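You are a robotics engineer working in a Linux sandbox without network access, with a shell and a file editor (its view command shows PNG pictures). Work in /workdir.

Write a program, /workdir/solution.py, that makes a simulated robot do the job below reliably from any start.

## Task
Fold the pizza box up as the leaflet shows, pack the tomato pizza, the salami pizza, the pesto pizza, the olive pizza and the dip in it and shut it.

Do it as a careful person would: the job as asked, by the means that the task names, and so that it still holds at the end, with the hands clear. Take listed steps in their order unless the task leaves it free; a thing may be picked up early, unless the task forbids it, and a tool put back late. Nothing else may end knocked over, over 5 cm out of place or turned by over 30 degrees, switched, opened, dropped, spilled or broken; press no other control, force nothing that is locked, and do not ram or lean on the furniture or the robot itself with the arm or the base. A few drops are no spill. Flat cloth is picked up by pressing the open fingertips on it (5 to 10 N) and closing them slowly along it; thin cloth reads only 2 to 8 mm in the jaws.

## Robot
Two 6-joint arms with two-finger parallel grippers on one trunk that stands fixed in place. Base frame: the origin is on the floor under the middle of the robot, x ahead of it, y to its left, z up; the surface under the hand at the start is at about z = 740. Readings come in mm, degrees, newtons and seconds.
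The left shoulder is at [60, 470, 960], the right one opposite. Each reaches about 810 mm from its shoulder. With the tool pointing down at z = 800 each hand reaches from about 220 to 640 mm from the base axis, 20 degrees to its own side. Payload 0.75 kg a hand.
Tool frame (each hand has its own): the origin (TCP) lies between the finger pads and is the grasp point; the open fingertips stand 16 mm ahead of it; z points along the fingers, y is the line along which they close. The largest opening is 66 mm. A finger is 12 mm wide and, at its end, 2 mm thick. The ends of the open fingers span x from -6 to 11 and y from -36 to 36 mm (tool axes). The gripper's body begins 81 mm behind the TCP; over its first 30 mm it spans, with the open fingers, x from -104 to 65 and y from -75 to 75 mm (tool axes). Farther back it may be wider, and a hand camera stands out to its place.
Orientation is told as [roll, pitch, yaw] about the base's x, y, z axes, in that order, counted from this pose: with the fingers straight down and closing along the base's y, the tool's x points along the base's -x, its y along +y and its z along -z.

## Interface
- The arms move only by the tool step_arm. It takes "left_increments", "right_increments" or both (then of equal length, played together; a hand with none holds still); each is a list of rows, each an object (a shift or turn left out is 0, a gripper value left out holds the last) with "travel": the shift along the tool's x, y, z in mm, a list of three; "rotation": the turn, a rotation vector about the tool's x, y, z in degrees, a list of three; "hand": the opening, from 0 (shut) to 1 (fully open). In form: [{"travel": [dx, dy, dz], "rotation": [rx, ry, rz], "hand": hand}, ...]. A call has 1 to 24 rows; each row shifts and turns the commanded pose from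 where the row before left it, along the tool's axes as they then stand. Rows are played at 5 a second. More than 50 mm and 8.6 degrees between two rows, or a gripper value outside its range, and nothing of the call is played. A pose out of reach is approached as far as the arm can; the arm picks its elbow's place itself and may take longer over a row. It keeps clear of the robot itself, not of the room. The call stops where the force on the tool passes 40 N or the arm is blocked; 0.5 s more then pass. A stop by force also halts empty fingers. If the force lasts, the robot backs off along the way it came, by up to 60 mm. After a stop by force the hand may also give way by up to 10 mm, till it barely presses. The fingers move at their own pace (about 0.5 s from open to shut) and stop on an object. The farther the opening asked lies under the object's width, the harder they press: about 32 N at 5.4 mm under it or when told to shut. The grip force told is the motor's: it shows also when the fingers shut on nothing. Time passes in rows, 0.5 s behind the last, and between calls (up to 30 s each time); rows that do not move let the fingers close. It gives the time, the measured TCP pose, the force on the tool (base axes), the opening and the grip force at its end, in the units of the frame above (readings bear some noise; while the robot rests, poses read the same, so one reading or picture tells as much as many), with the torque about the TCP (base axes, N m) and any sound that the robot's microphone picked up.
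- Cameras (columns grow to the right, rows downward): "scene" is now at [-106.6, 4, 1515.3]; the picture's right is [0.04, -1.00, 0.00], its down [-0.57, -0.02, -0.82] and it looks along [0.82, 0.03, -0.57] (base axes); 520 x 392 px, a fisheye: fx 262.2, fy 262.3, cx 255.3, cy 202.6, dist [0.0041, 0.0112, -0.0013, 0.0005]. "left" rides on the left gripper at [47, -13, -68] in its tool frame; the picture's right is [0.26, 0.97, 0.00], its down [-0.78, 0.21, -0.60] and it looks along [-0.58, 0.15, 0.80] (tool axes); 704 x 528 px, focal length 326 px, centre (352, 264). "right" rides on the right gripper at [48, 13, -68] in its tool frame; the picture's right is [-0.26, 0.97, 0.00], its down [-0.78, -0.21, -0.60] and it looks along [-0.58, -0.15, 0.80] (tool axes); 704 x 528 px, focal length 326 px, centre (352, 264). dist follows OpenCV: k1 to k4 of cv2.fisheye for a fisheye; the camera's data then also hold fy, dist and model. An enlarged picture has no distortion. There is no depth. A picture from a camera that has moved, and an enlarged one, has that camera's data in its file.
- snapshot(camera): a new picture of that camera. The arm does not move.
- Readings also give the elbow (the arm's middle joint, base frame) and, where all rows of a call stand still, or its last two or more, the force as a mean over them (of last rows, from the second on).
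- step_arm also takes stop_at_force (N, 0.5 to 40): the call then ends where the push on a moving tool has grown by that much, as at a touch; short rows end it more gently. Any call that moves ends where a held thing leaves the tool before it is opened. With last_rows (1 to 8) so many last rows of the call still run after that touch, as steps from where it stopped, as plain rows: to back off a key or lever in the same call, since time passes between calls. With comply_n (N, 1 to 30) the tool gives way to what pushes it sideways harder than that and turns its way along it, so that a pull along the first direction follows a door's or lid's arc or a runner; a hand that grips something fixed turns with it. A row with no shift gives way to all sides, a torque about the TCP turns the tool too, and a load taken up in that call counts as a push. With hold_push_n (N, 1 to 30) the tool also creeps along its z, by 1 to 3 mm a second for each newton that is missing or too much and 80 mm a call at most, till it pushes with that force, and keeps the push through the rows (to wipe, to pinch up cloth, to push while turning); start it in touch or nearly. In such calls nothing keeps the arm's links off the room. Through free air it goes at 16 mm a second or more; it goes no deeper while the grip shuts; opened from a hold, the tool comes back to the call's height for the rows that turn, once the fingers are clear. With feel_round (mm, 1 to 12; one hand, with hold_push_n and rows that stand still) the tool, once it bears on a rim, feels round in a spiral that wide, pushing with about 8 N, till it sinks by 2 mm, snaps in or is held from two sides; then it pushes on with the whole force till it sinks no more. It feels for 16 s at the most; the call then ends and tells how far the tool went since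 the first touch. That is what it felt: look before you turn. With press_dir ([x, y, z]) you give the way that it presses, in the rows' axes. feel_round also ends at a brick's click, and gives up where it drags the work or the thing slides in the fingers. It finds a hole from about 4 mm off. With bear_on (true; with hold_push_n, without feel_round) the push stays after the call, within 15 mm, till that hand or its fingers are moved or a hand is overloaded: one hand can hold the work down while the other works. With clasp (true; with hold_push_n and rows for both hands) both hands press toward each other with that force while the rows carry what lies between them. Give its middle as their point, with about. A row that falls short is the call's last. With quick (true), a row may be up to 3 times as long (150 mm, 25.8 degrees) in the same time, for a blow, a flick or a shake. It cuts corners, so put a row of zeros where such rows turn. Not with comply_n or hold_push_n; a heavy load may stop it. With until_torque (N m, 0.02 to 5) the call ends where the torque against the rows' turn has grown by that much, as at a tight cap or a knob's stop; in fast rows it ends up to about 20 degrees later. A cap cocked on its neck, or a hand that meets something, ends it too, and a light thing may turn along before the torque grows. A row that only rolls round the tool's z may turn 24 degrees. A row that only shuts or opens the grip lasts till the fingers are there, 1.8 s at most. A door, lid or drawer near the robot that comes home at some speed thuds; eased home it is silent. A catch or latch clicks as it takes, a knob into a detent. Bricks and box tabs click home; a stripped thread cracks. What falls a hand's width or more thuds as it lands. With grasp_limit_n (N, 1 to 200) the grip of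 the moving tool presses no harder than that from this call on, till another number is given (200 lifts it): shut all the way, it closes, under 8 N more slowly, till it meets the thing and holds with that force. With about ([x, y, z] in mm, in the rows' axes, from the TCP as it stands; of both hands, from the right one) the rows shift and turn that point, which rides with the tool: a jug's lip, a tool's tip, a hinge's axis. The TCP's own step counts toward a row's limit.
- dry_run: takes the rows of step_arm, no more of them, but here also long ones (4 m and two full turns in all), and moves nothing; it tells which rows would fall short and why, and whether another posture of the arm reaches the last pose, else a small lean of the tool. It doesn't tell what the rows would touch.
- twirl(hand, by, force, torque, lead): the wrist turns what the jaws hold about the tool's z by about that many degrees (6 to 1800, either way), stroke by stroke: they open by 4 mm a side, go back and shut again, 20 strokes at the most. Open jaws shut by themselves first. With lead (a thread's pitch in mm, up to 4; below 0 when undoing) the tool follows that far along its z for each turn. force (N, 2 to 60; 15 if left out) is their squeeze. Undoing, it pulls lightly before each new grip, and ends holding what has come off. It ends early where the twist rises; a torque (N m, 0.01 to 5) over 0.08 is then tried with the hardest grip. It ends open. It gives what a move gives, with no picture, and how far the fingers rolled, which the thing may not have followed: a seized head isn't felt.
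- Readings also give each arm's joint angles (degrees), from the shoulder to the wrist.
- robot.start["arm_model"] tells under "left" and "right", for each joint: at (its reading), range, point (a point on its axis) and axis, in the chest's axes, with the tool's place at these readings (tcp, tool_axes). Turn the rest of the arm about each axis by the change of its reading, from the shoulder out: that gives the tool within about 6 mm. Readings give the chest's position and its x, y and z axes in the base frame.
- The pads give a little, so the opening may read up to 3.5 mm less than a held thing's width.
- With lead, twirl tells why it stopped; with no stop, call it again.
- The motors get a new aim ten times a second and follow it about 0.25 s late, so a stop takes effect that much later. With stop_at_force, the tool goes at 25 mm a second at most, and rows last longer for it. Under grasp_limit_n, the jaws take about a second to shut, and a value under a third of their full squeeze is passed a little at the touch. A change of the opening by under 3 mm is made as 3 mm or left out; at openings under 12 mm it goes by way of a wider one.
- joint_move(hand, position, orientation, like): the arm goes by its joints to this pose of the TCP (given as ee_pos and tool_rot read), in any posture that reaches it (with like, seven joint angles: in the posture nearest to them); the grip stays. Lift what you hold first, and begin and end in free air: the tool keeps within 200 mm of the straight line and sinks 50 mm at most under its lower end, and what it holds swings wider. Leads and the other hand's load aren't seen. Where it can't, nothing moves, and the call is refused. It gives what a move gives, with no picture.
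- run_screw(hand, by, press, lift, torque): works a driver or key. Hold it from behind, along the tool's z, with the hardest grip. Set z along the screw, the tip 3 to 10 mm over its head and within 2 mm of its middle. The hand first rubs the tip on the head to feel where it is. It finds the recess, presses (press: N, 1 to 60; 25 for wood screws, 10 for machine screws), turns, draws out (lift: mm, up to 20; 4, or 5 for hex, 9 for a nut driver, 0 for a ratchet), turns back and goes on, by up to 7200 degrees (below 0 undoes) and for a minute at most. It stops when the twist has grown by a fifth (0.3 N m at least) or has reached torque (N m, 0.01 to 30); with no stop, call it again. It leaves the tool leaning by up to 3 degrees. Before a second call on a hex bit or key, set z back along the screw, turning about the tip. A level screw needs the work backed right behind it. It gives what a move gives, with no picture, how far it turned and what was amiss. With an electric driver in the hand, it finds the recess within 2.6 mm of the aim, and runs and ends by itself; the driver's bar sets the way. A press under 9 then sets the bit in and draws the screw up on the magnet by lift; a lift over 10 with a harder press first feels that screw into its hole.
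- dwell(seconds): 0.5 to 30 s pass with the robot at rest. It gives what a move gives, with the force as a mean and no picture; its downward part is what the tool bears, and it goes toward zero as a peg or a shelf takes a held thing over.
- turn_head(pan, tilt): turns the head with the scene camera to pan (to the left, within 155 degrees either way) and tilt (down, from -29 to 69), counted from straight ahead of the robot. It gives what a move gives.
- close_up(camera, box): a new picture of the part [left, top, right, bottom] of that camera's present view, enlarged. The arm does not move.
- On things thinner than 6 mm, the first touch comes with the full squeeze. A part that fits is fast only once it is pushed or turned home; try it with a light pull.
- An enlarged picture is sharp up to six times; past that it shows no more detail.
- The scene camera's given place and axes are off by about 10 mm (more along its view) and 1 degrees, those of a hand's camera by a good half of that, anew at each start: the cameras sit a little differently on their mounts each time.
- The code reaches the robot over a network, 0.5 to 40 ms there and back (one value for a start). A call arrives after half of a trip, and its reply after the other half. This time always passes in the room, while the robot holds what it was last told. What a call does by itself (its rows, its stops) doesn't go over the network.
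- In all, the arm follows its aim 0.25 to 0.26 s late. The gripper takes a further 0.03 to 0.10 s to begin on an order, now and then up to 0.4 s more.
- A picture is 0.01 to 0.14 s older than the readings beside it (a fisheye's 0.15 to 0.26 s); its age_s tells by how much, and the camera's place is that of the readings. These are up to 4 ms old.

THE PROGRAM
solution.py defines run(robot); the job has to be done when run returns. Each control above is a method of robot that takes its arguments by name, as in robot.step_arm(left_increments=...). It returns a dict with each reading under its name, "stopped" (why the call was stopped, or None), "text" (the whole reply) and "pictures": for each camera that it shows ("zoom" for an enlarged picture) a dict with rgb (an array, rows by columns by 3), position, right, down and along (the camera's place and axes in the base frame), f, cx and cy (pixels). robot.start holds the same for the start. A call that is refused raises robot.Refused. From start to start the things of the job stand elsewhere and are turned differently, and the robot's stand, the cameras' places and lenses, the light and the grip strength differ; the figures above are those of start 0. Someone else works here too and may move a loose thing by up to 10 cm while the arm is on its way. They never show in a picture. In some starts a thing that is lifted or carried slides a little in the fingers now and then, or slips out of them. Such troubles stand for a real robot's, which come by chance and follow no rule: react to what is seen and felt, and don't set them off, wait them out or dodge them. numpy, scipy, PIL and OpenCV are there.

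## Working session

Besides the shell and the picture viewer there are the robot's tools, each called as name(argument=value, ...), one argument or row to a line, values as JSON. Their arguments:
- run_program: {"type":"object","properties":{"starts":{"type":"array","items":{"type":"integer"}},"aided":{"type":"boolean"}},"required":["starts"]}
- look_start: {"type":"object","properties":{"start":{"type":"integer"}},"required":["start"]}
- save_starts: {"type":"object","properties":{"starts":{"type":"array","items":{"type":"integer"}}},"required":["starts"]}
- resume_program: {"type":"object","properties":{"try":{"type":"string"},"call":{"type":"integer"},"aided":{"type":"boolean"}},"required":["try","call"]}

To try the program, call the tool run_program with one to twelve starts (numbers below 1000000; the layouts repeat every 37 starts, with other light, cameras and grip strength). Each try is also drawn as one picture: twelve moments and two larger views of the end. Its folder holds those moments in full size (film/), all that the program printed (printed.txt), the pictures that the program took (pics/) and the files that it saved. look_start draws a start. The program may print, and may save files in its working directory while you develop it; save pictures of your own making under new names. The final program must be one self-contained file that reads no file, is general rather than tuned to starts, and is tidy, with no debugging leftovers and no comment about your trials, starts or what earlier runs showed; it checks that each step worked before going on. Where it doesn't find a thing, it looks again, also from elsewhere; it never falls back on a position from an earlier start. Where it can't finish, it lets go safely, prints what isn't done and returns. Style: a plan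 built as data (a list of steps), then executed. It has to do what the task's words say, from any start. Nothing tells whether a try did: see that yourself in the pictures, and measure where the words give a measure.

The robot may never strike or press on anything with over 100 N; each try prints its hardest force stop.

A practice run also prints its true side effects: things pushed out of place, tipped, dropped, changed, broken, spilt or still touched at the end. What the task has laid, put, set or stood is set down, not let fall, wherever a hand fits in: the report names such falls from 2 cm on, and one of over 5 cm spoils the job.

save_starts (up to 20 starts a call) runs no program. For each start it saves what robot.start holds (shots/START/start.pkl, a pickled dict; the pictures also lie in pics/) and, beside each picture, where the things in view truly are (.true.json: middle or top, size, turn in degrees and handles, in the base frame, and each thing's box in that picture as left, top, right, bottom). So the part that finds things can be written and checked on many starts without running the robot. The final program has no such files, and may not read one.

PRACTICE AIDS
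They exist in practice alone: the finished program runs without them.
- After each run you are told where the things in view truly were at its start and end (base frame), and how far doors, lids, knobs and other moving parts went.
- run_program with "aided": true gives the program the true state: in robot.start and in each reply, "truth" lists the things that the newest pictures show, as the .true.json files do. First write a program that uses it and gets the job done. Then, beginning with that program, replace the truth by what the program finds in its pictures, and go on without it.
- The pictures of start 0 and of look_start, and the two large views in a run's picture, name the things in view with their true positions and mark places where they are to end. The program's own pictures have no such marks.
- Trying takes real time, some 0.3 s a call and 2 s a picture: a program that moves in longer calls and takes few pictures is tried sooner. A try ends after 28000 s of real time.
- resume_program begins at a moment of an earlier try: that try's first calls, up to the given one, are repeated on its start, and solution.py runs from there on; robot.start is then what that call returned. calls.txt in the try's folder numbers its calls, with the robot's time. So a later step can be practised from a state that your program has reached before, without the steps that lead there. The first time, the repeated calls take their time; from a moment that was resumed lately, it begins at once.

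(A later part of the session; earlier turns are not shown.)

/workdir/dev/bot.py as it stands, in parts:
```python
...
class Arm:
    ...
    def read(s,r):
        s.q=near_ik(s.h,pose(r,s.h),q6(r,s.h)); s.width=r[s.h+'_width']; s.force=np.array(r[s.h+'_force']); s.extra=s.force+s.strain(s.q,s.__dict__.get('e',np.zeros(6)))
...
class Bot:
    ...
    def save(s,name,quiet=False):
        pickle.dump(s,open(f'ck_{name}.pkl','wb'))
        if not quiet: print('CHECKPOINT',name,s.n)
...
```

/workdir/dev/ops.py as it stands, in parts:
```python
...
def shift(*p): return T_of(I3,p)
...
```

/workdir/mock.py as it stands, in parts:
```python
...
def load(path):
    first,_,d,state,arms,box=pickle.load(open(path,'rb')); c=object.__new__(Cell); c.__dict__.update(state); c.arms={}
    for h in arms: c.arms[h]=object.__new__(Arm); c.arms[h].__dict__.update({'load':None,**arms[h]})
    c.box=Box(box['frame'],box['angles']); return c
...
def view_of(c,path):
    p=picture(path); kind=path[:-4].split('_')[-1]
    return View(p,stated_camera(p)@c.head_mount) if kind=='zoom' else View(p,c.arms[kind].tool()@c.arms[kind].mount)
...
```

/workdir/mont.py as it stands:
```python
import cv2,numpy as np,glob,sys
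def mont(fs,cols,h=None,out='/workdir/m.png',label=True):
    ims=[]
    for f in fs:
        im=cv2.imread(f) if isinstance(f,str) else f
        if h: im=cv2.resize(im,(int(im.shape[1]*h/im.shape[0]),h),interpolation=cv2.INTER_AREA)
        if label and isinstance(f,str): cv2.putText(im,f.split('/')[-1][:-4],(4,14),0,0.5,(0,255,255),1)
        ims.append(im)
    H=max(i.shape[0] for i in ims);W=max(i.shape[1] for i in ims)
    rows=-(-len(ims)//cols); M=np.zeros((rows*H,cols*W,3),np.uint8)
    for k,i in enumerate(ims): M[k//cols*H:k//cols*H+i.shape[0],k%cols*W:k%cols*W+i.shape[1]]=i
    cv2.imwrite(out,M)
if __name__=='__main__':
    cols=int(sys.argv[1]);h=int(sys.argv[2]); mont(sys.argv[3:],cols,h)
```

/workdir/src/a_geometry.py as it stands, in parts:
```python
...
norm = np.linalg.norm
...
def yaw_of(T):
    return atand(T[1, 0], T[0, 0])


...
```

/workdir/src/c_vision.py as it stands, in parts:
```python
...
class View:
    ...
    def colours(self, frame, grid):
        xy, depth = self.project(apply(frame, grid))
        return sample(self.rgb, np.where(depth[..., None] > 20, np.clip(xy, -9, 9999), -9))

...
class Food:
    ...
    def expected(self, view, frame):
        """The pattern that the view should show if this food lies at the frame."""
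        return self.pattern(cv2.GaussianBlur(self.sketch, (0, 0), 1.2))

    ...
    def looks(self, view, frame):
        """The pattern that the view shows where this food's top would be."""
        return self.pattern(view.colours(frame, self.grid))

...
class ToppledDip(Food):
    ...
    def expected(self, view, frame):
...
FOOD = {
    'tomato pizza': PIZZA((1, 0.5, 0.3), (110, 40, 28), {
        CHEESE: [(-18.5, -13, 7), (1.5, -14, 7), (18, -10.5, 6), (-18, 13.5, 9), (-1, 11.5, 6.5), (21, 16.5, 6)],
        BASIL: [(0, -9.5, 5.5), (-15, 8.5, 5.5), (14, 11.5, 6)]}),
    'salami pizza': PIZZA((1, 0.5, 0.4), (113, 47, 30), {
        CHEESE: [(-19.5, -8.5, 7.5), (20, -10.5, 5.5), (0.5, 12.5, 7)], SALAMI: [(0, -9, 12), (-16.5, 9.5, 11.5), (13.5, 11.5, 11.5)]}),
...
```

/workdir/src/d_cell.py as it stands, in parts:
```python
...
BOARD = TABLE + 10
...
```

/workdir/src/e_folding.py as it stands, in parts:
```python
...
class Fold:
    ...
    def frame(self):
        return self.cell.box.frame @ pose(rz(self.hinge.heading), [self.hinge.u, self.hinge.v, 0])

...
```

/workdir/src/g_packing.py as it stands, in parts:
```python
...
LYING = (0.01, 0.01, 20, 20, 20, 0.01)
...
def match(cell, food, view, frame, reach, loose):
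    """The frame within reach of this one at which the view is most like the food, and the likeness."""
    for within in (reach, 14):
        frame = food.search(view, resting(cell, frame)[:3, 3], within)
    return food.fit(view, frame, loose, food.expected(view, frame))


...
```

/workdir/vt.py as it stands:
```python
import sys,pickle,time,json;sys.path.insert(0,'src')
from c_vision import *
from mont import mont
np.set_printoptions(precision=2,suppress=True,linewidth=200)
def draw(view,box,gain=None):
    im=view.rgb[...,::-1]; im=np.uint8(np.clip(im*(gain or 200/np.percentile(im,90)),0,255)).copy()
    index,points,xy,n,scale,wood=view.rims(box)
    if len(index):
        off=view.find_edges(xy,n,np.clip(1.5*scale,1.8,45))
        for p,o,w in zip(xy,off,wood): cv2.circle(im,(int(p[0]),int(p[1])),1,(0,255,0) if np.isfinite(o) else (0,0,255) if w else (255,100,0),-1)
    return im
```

View /workdir/m.png

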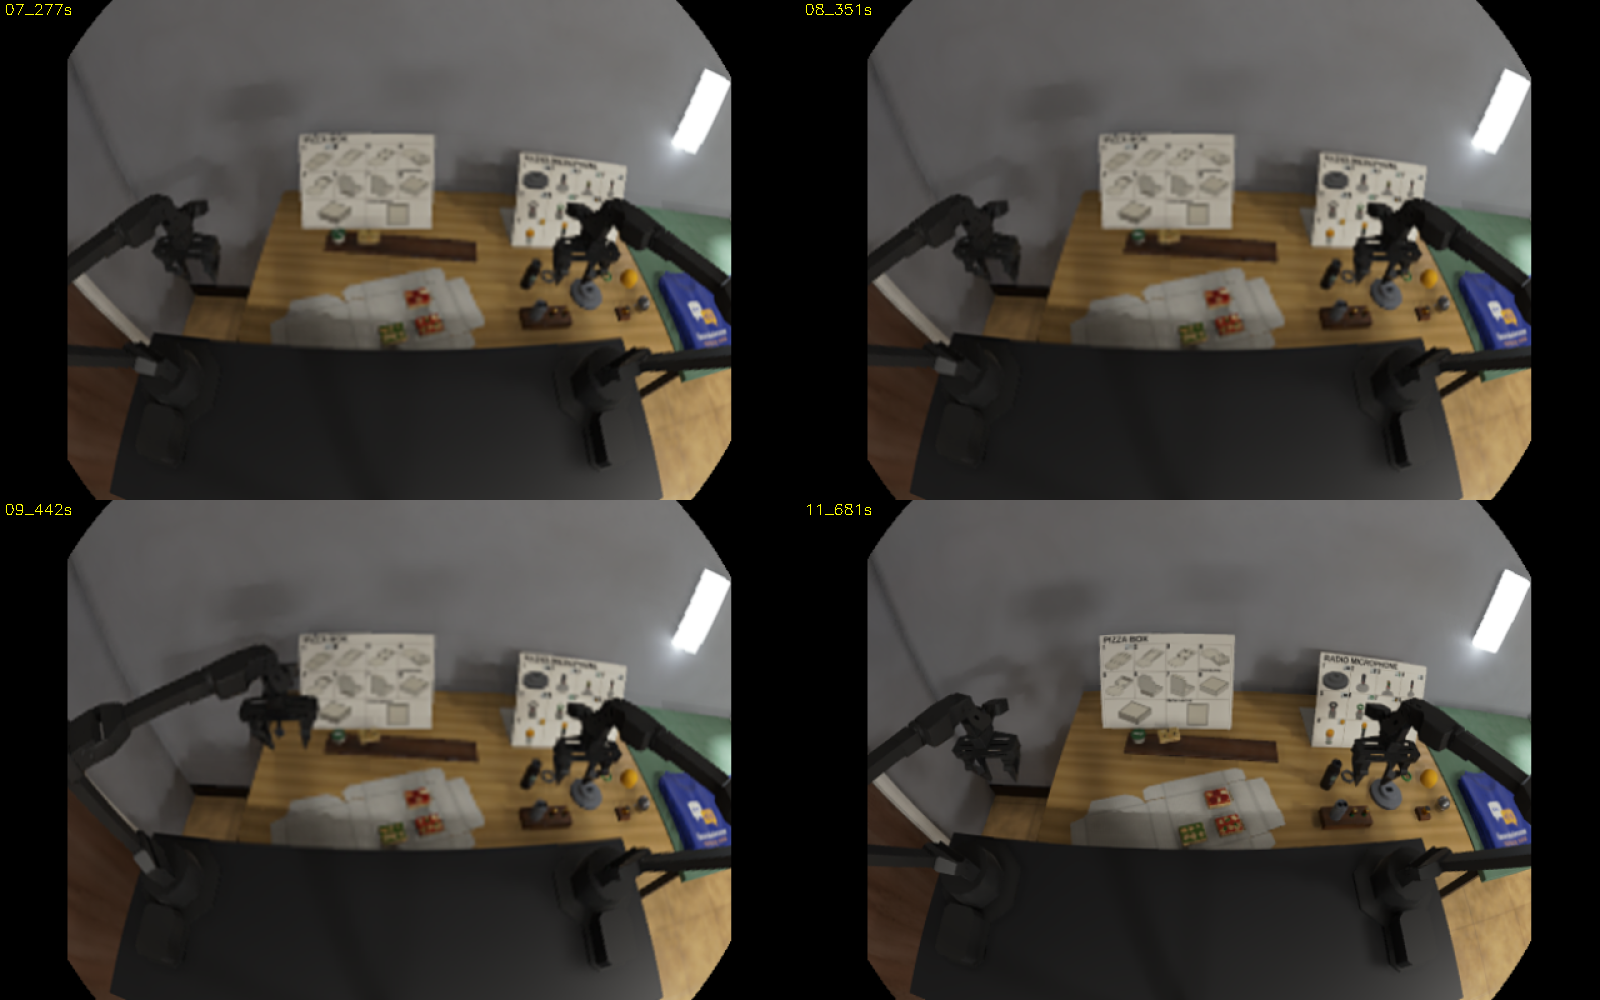

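```bash
cd /workdir; P=runs/116_start86/pics; python3 mont.py 2 420 $P/228_zoom.png $P/272_zoom.png $P/250_left.png $P/284_left.png; cat > t41.py <<'E'
from mock import *
c=load('runs/116_start86/ck_255.pkl'); food=FOOD['olive pizza']
edge, slope, right_end, left_end = c.board; y=(right_end+left_end)/2
for f in ('228','272','273'):
    v=view_of(c,f'runs/116_start86/pics/{f}_zoom.png')
    fr,l=match(c,food,v,shift(edge+slope*y,y,BOARD),330,LYING); print(f,fr[:3,3],yaw_of(fr),l)
    fr,l=match(c,food,v,shift(597,57,BOARD),14,LYING); print(f,fr[:3,3],yaw_of(fr),l)
E
python3 t41.py
```

```text
228 [594.4   55.87 750.  ] 97.42910620968392 0.6038961968979315
228 [594.25  55.87 750.  ] 97.91260682830432 0.6035819836677829
272 [598.82  55.61 750.  ] 106.44869924591542 0.6317173910482623
272 [599.95  55.66 750.  ] 102.12947727015637 0.6433808012891487
273 [599.68  55.2  750.  ] 101.15425821559273 0.6455918966459772
273 [599.7  55.2 750. ] 101.29133525050653 0.6454805596515722
```

View /workdir/m.png

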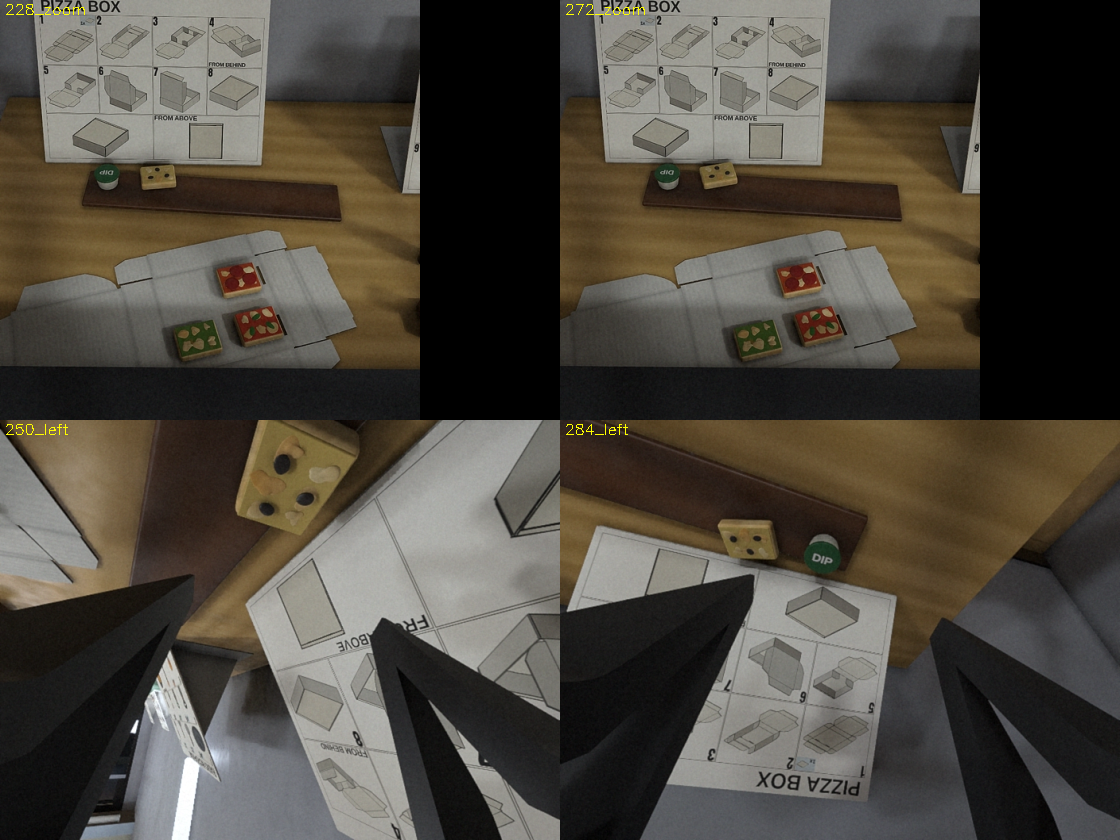

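```bash
cd /workdir; cat > t41.py <<'E'
from mock import *
food=FOOD['olive pizza']; ims=[]
for run,ck,f,at in (('116_start86',255,'228_zoom',(597,57)),('116_start86',255,'272_zoom',(597,57)),('116_start86',147,'169_zoom',(583,58)),('116_start86',72,'087_zoom',(583,58))):
    c=load(f'runs/{run}/ck_{ck}.pkl')
    try: v=view_of(c,f'runs/{run}/pics/{f}.png')
    except Exception as e: print(e); continue
    fr,l=match(c,food,v,shift(*at,BOARD),14,LYING); print(f,fr[:3,3],yaw_of(fr),l)
    rgb=np.nan_to_num(v.colours(fr,food.grid)); p=food.looks(v,fr)
    ims.append(np.vstack([rgb*1.4,128+p/abs(p).max()*127]))
e=food.expected(None,None); ims.append(np.vstack([food.sketch*1.4,128+e/abs(e).max()*127]))
Image.fromarray(np.uint8(np.clip(np.hstack(ims),0,255))).resize((5*np.hstack(ims).shape[1],5*ims[0].shape[0]),0).save('m.png')
E
python3 t41.py; grep -n "def tints" -A8 src/c_vision.py
```

```text
228_zoom [594.25  55.87 750.  ] 97.91260682830432 0.6035819836677829
272_zoom [599.95  55.66 750.  ] 102.12947727015637 0.6433808012891487
169_zoom [583.41  58.33 750.  ] 80.76636317448747 0.8382606601499792
087_zoom [583.55  58.42 750.  ] 81.02423388318792 0.842081010446199
326:def tints(rgb):
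327-    """How green, how blue and how bright; a change of light only adds to them."""
328-    red, green, blue = np.moveaxis(np.log(np.float32(rgb) + 8), -1, 0)
329-    return np.dstack([green - red, blue - green, green])
330-
331-
332-class Food:
333-    """A piece of food, known by a sketch of its top. Its frame lies under its middle, with x along its long side."""
334-
```

View /workdir/m.png

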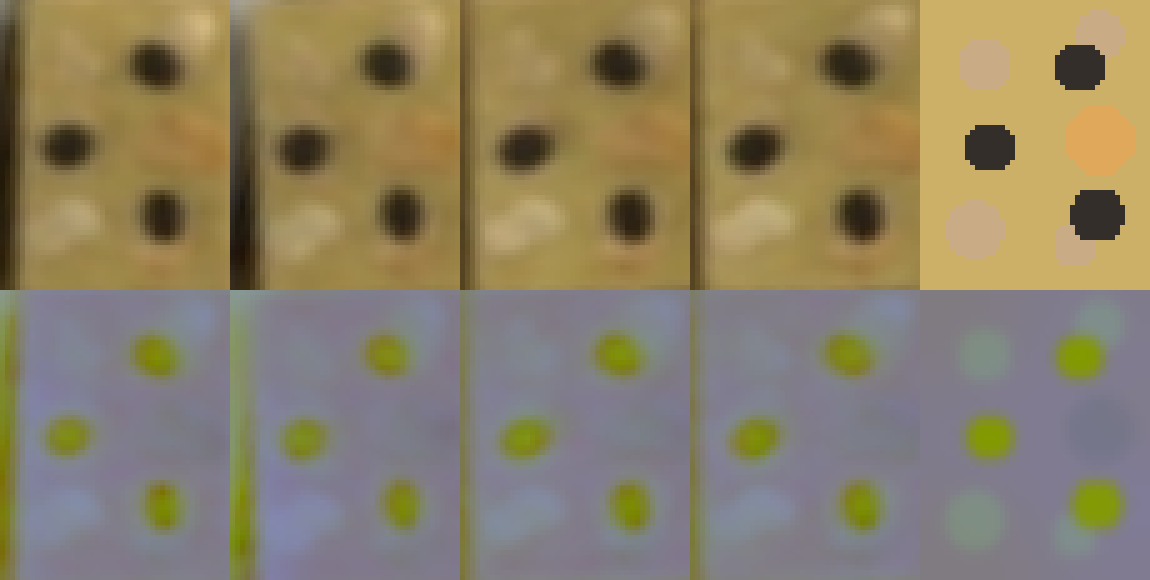

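```bash
cd /workdir; ls -t t*.py | head -8; cat t37.py | head -40; cat t38.py | head -40
```

```text
t41.py
t40.py
tp3.py
tp2.py
tp.py
t38.py
t37.py
t35.py
from ah import *
import g_packing as G
c=load('runs/113_start38/ck_1067.pkl')
print({k:(apply(inv(c.box.frame),f[:3,3]).round(1),round(yaw_of(f)-yaw_of(c.box.frame))) for k,f in c.food.items()},[packed(c,k) for k in FOOD])
name='olive pizza'; food=FOOD[name]; c.food.pop(name)
for hand,v in (('right',45),('left',-40),('left',45),('right',-40)):
  for w in (66,60,57):
    out=[]
    for u in (-30,-36,-42,-46,-50):
        frame=c.box.frame@pose(rz(-90*SIDE[hand]),[u,v,3]); best=[]
        for face,lean,tip in product((1,-1),(8,15),(0,9,-9)):
            g=Grip(hand,face,lean,0,10.5,0,tip); P=taking(food,frame,g)
            cc=c.food; c.food={'dip':shift(900,0,0)}
            best.append((round(spare(c,hand,P+[up(P[-1],60),up(P[-1],44)],w,1+abs(tip)/4),1),face,lean,tip)); c.food=cc
        out.append(max(best))
    print(hand,v,w,out)
from ah import *
C=pickle.load(open('ah.pkl','rb'))
import itertools
# cross-start check: the same food, hand, face, lean and board order; template from one start, picture from another
n=0
for a,b in itertools.permutations(C,2):
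    ga,gb=Grip(*a['grip']),Grip(*b['grip'])
    if a['name']==b['name'] and ga[:3]==gb[:3] and (ga.x!=gb.x or (n%9==0)) and ('48' in a['d'][-2:])==('48' in b['d'][-2:]) and ('49' in a['d'][-2:])==('49' in b['d'][-2:]):
        food=FOOD[a['name']]
        va,vb=(View(picture(k['path']),k['tool']@k['mount']) for k in (a,b))
        sk=food.looks(va,a['tool']@inv(holding(food,ga))); F=b['tool']@inv(holding(food,ga))
        fits=[food.fit(vb,F@shift(x,0,0),(2,10,2,10,1,4),sk) for x in (0,-7,7,-14,14)]
        G,l=max(fits,key=lambda f:f[1]); x,_,z=apply(inv(G)@F,[ga.x,0,ga.z])
        print(a['d'][-2:],b['d'][-2:],a['name'][:3],ga[:3],f'from {ga.x} to {gb.x}: x{x:.1f} dz{z-ga.z:.1f} like',np.round([f[1] for f in fits],2).tolist())
    n+=a['name']==b['name'] and ga[:3]==gb[:3]
```

```bash
cd /workdir; cat > t42.py <<'E'
from mock import *
import g_packing as G, multiprocessing as mp, os
def shots(d):
    calls=[l.split() for l in open(d+'/calls.txt')]; files=sorted(glob.glob(d+'/pics/*.png'),key=lambda f:int(f.split('/')[-1].split('_')[0]))
    ns=[int(x[0]) for x in calls if x[0].isdigit() and x[-1] in('snapshot','close_up')]
    own=[f for f in files if not f.split('/')[-1].startswith('000')]
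    return list(zip(ns[-len(own):],own[-len(ns):]))
def cases():
    out=[]
    for d in sorted(glob.glob('runs/11[3-6]_start*')):
        S=shots(d); L=open(d+'/log.txt').read().split('\n')
        for l in L:
            if '==== ATTEMPT pack the tomato' in l or (d.endswith('116_start86') and '==== ATTEMPT pack the olive' in l and int(l.split()[0])<260):
                n=int(l.split()[0]); z=[f for m,f in S if m<=n and 'zoom' in f]
                if z and os.path.exists(f'{d}/ck_{n}.pkl'): out.append((d,n,z[-1]))
    return out
def setup(inset,tops):
    for n,f in FOOD.items():
        if f.round: continue
        if not hasattr(f,'orig'): f.orig=(f.grid.copy(),f.sketch.copy())
        k=inset-3; g,s=f.orig; sl=(slice(k,g.shape[0]-k),slice(k,g.shape[1]-k))
        f.top=tops.get(n[:3],16.5); f.grid=g[sl].copy(); f.grid[...,2]=f.top; f.sketch=s[sl].copy(); f.extent=f.half-inset
def one(a):
    (d,n,path),inset,tops=a; setup(inset,tops)
    c=load(f'{d}/ck_{n}.pkl'); T=pickle.load(open(f'{d}/ck_{n}.pkl','rb'))[2]['truth']; v=view_of(c,path)
    edge, slope, right_end, left_end = c.board; y=(right_end+left_end)/2; off=c.box.frame[:2,3]-T['pizza box']['centre'][:2]; res={}
    for name in list(FOOD):
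        t=np.array(T[name]['centre'])
        fr,l=match(c,FOOD[name],v,shift(edge+slope*y,y,BOARD),330,LYING)
        if t[0]>480: res[name[:3]]=(l,*(fr[:2,3]-t[:2]-off))
        f=FOOD[name]; v2=view_of(c,path); 
    return d,res
if __name__=='__main__':
    C=cases(); print(len(C))
    for inset,tops in eval(sys.argv[1]):
        with mp.Pool(8) as p: R=p.map(one,[(c,inset,tops) for c in C])
        print('inset',inset,tops)
        for k in ('tom','sal','pes','oli','dip'):
            a=np.array([r[k] for _,r in R if k in r]); print('  ',k,len(a),'like min %.2f p20 %.2f med %.2f'%(a[:,0].min(),np.percentile(a[:,0],20),np.median(a[:,0])),'err med',np.median(a[:,1:],0),'maxabs',abs(a[:,1:]).max(0))
E
nproc; time python3 t42.py "[(3,{}),(5,{'oli':19}),(6,{'oli':19})]"
```

```text
2
40
inset 3 {}
   tom 36 like min 0.03 p20 0.89 med 0.92 err med [-0.99 -0.36] maxabs [354.38 530.84]
   sal 36 like min 0.86 p20 0.89 med 0.92 err med [-1.12 -0.38] maxabs [2.51 3.35]
   pes 36 like min 0.77 p20 0.80 med 0.87 err med [-0.59  0.34] maxabs [1.5  3.87]
   oli 40 like min 0.31 p20 0.87 med 0.93 err med [ 0.08 -0.5 ] maxabs [322.01 145.18]
   dip 40 like min 0.42 p20 0.92 med 0.93 err med [-1.16  0.15] maxabs [268.41 238.31]
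Still running in the background as job /tmp/bash_jobs.1000/554d51fe0323 (pid 7395).
```

```bash
cd /workdir; cat > t43.py <<'E'
import glob,re,numpy as np
# food that jumps while it is not held
for d in sorted(glob.glob('runs/1[01][0-9]_start*')):
    try: L=open(d+'/log.txt').read().split('\n')
    except: continue
    last={}; step=''
    for i,l in enumerate(L):
        if '==== ATT' in l: step=l[l.index('ATTEMPT')+8:][:22]; n0=int(l.split()[0])
        for m in re.finditer(r' (tom|sal|pes|oli|dip|box)(-?\d+),(-?\d+),(-?\d+),(-?\d+),(-?\d+)',l):
            k=m.group(1); p=np.array(m.groups()[1:],float)
            w=l.split()[1]
            ws=[float(x) for x in re.findall(r' w([\d.]+)',l)]
            if k!='box' and p[0]>400 and abs(p[2]-761)<4 and (not ws or min(ws)>60) and w in('travel','close_in','withdraw','settle','LOOK') and (k not in last or np.linalg.norm(p[:2]-last[k][:2])>12):
                print(d[5:],step,n0,'|',l[:130], last.get(k))
            last[k]=p
E
python3 t43.py | cut -c1-220 | tail -40
```

```text
107_start8 pack the salami pizza  825 | 831 settle l:e[ 1.1 -0.4  2.1] F[ 6. -2.  4.] w65.5 g0.1 oli566,-163,759,-101,0  None
112_start49 pack the olive pizza f 821 | 826 close_in l:e[-0.1  0.3  3. ] F[-5.  3.  4.] w66.1 g0.1 oli579,64,759,82,0  None
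113_start37 pack the salami pizza  856 | 861 close_in l:e[ 1.  -1.2  3.9] F[-6.  4.  5.] w66.0 g0.0 pes599,-34,759,-92,0  None
113_start37 pack the salami pizza  882 | 888 close_in l:e[ 0.4  0.1 -0.7] F[-2.  1.  1.] w65.6 g0.1 sal602,68,759,-52,0 pes600,-34,759,-92,0 dip586,-223,763,-94,0  None
113_start38 pack the salami pizza  940 | 946 settle r:e[-0.4  1.7 -0.7] F[ 5.  3. -2.] w65.9 g0.1 sal596,-54,759,-91,0 pes598,-151,759,-87,0 oli600,-249,759,-92,0 dip602,- None
113_start38 pack the salami pizza  940 | 946 settle r:e[-0.4  1.7 -0.7] F[ 5.  3. -2.] w65.9 g0.1 sal596,-54,759,-91,0 pes598,-151,759,-87,0 oli600,-249,759,-92,0 dip602,- None
113_start45 pack the tomato pizza  879 | 884 close_in l:e[-1.1 -1.5 -0.9] F[-7.  3.  2.] w65.9 g0.0 tom606,129,759,-95,0  None
113_start45 pack the tomato pizza  879 | 885 settle l:e[-1.1 -1.  -3.6] F[ 5. -3. -3.] w65.9 g0.1 sal593,32,759,-100,0 pes580,-65,759,-96,0  None
113_start45 pack the tomato pizza  879 | 885 settle l:e[-1.1 -1.  -3.6] F[ 5. -3. -3.] w65.9 g0.1 sal593,32,759,-100,0 pes580,-65,759,-96,0  None
113_start45 pack the salami pizza  903 | 911 settle l:e[ 0.5 -0.4  3.9] F[-5.  3.  3.] w65.5 g0.4 dip554,-253,763,-98,0  None
113_start46 pack the salami pizza  896 | 901 close_in r:e[ 2.5 -0.4  2. ] F[-1. -2.  4.] w65.9 g0.0 sal568,-73,759,-92,0 oli569,-269,759,-93,0  None
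113_start46 pack the salami pizza  896 | 901 close_in r:e[ 2.5 -0.4  2. ] F[-1. -2.  4.] w65.9 g0.0 sal568,-73,759,-92,0 oli569,-269,759,-93,0  None
113_start51 pack the tomato pizza  821 | 829 settle l:e[-0.5 -1.4  0.3] F[1. 0. 2.] w65.8 g0.4 pes608,33,759,-92,0  None
113_start51 pack the salami pizza  848 | 856 settle l:e[-1.1 -1.6  1.3] F[-8.  2.  1.] w66.1 g0.1 sal615,130,759,-96,0  None
114_start37 pack the salami pizza  936 | 941 close_in l:e[ 0.2 -0.9  4. ] F[-6.  3.  4.] w66.0 g0.1 pes599,-34,759,-92,0  None
114_start38 pack the tomato pizza  899 | 905 close_in l:e[-1.3 -0.6 -0.9] F[-7.  3.  3.] w65.9 g0.0 tom592,44,759,-86,0 pes597,-151,759,-87,0  None
114_start38 pack the tomato pizza  899 | 905 close_in l:e[-1.3 -0.6 -0.9] F[-7.  3.  3.] w65.9 g0.0 tom592,44,759,-86,0 pes597,-151,759,-87,0  None
114_start38 pack the tomato pizza  899 | 906 settle l:e[ 0.  -1.5 -0.6] F[ 5. -3. -1.] w65.9 g0.3 tom593,44,759,-86,0 sal595,-54,759,-91,0 pes597,-152,759,-87,0 oli599,-25 None
114_start38 pack the tomato pizza  899 | 906 settle l:e[ 0.  -1.5 -0.6] F[ 5. -3. -1.] w65.9 g0.3 tom593,44,759,-86,0 sal595,-54,759,-91,0 pes597,-152,759,-87,0 oli599,-25 None
114_start38 pack the tomato pizza  899 | 906 settle l:e[ 0.  -1.5 -0.6] F[ 5. -3. -1.] w65.9 g0.3 tom593,44,759,-86,0 sal595,-54,759,-91,0 pes597,-152,759,-87,0 oli599,-25 None
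114_start86 pack the salami pizza  847 | 853 settle r:e[-0.5 -1.6 -3.1] F[-0. -1. -2.] w66.0 g0.1 sal562,-131,759,83,0 pes570,-33,759,87,0 oli578,64,759,82,0  None
114_start86 pack the salami pizza  847 | 853 settle r:e[-0.5 -1.6 -3.1] F[-0. -1. -2.] w66.0 g0.1 sal562,-131,759,83,0 pes570,-33,759,87,0 oli578,64,759,82,0  None
114_start86 pack the salami pizza  847 | 853 settle r:e[-0.5 -1.6 -3.1] F[-0. -1. -2.] w66.0 g0.1 sal562,-131,759,83,0 pes570,-33,759,87,0 oli578,64,759,82,0  None
114_start86 pack the dip fw=89 wt= 950 | 954 close_in l:e[-1.5  1.4 -1.8] F[-4.  1.  1.] w65.6 g0.1 dip571,66,763,86,0  None
114_start88 pack the salami pizza  866 | 873 settle l:e[-0.1  1.  -0.7] F[-6.  4.  0.] w65.9 g0.0 oli601,-66,759,-97,0  None
115_start111 pack the salami pizza  108 | 113 close_in l:e[1.2 0.6 2.9] F[-5.  3.  4.] w65.7 g0.1 oli592,-132,759,-97,0  None
115_start112 pack the salami pizza  117 | 122 close_in r:e[-1.4  1.5 -1.7] F[-8. -5.  2.] w65.9 g0.7 dip602,-340,763,-88,0  None
115_start112 pack the salami pizza  117 | 123 settle r:e[-1.2  0.5 -1.5] F[-2. -1. -0.] w65.7 g0.0 sal594,-53,759,-91,0 pes597,-151,759,-87,0 oli599,-249,759,-92,0 dip602,- None
115_start112 pack the salami pizza  117 | 123 settle r:e[-1.2  0.5 -1.5] F[-2. -1. -0.] w65.7 g0.0 sal594,-53,759,-91,0 pes597,-151,759,-87,0 oli599,-249,759,-92,0 dip602,- None
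115_start112 pack the salami pizza  117 | 123 settle r:e[-1.2  0.5 -1.5] F[-2. -1. -0.] w65.7 g0.0 sal594,-53,759,-91,0 pes597,-151,759,-87,0 oli599,-249,759,-92,0 dip602,- None
115_start38 pack the tomato pizza  90 | 96 close_in l:e[ 0.5 -0.3  1.9] F[-5.  4.  3.] w65.9 g0.1 sal594,-54,759,-91,0 pes597,-152,759,-87,0  None
115_start38 pack the tomato pizza  90 | 96 close_in l:e[ 0.5 -0.3  1.9] F[-5.  4.  3.] w65.9 g0.1 sal594,-54,759,-91,0 pes597,-152,759,-87,0  None
116_start111 pack the salami pizza  112 | 117 close_in l:e[ 0.2 -1.6  4.2] F[-6.  5.  7.] w66.0 g0.1 oli592,-132,759,-97,0  None
116_start118 pack the salami pizza  111 | 116 close_in l:e[ 0.  -0.1  1.4] F[-4.  2.  5.] w65.6 g0.1 dip544,-119,763,-87,0  None
116_start38 pack the tomato pizza  91 | 97 close_in l:e[ 1.1 -3.1  3.8] F[-7.  3.  4.] w65.9 g0.1 tom592,44,759,-86,0 sal594,-54,759,-91,0 pes597,-152,759,-87,0 oli599,-2 None
116_start38 pack the tomato pizza  91 | 97 close_in l:e[ 1.1 -3.1  3.8] F[-7.  3.  4.] w65.9 g0.1 tom592,44,759,-86,0 sal594,-54,759,-91,0 pes597,-152,759,-87,0 oli599,-2 None
116_start38 pack the tomato pizza  91 | 97 close_in l:e[ 1.1 -3.1  3.8] F[-7.  3.  4.] w65.9 g0.1 tom592,44,759,-86,0 sal594,-54,759,-91,0 pes597,-152,759,-87,0 oli599,-2 None
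116_start38 pack the tomato pizza  91 | 97 close_in l:e[ 1.1 -3.1  3.8] F[-7.  3.  4.] w65.9 g0.1 tom592,44,759,-86,0 sal594,-54,759,-91,0 pes597,-152,759,-87,0 oli599,-2 None
116_start38 pack the tomato pizza  91 | 97 close_in l:e[ 1.1 -3.1  3.8] F[-7.  3.  4.] w65.9 g0.1 tom592,44,759,-86,0 sal594,-54,759,-91,0 pes597,-152,759,-87,0 oli599,-2 None
116_start86 pack the olive pizza b 175 | 181 close_in l:e[ 4.  -3.7 14.7] F[ 1.  2. 10.] w66.0 g0.5 oli590,61,759,92,0 dip587,154,763,85,0  None
```

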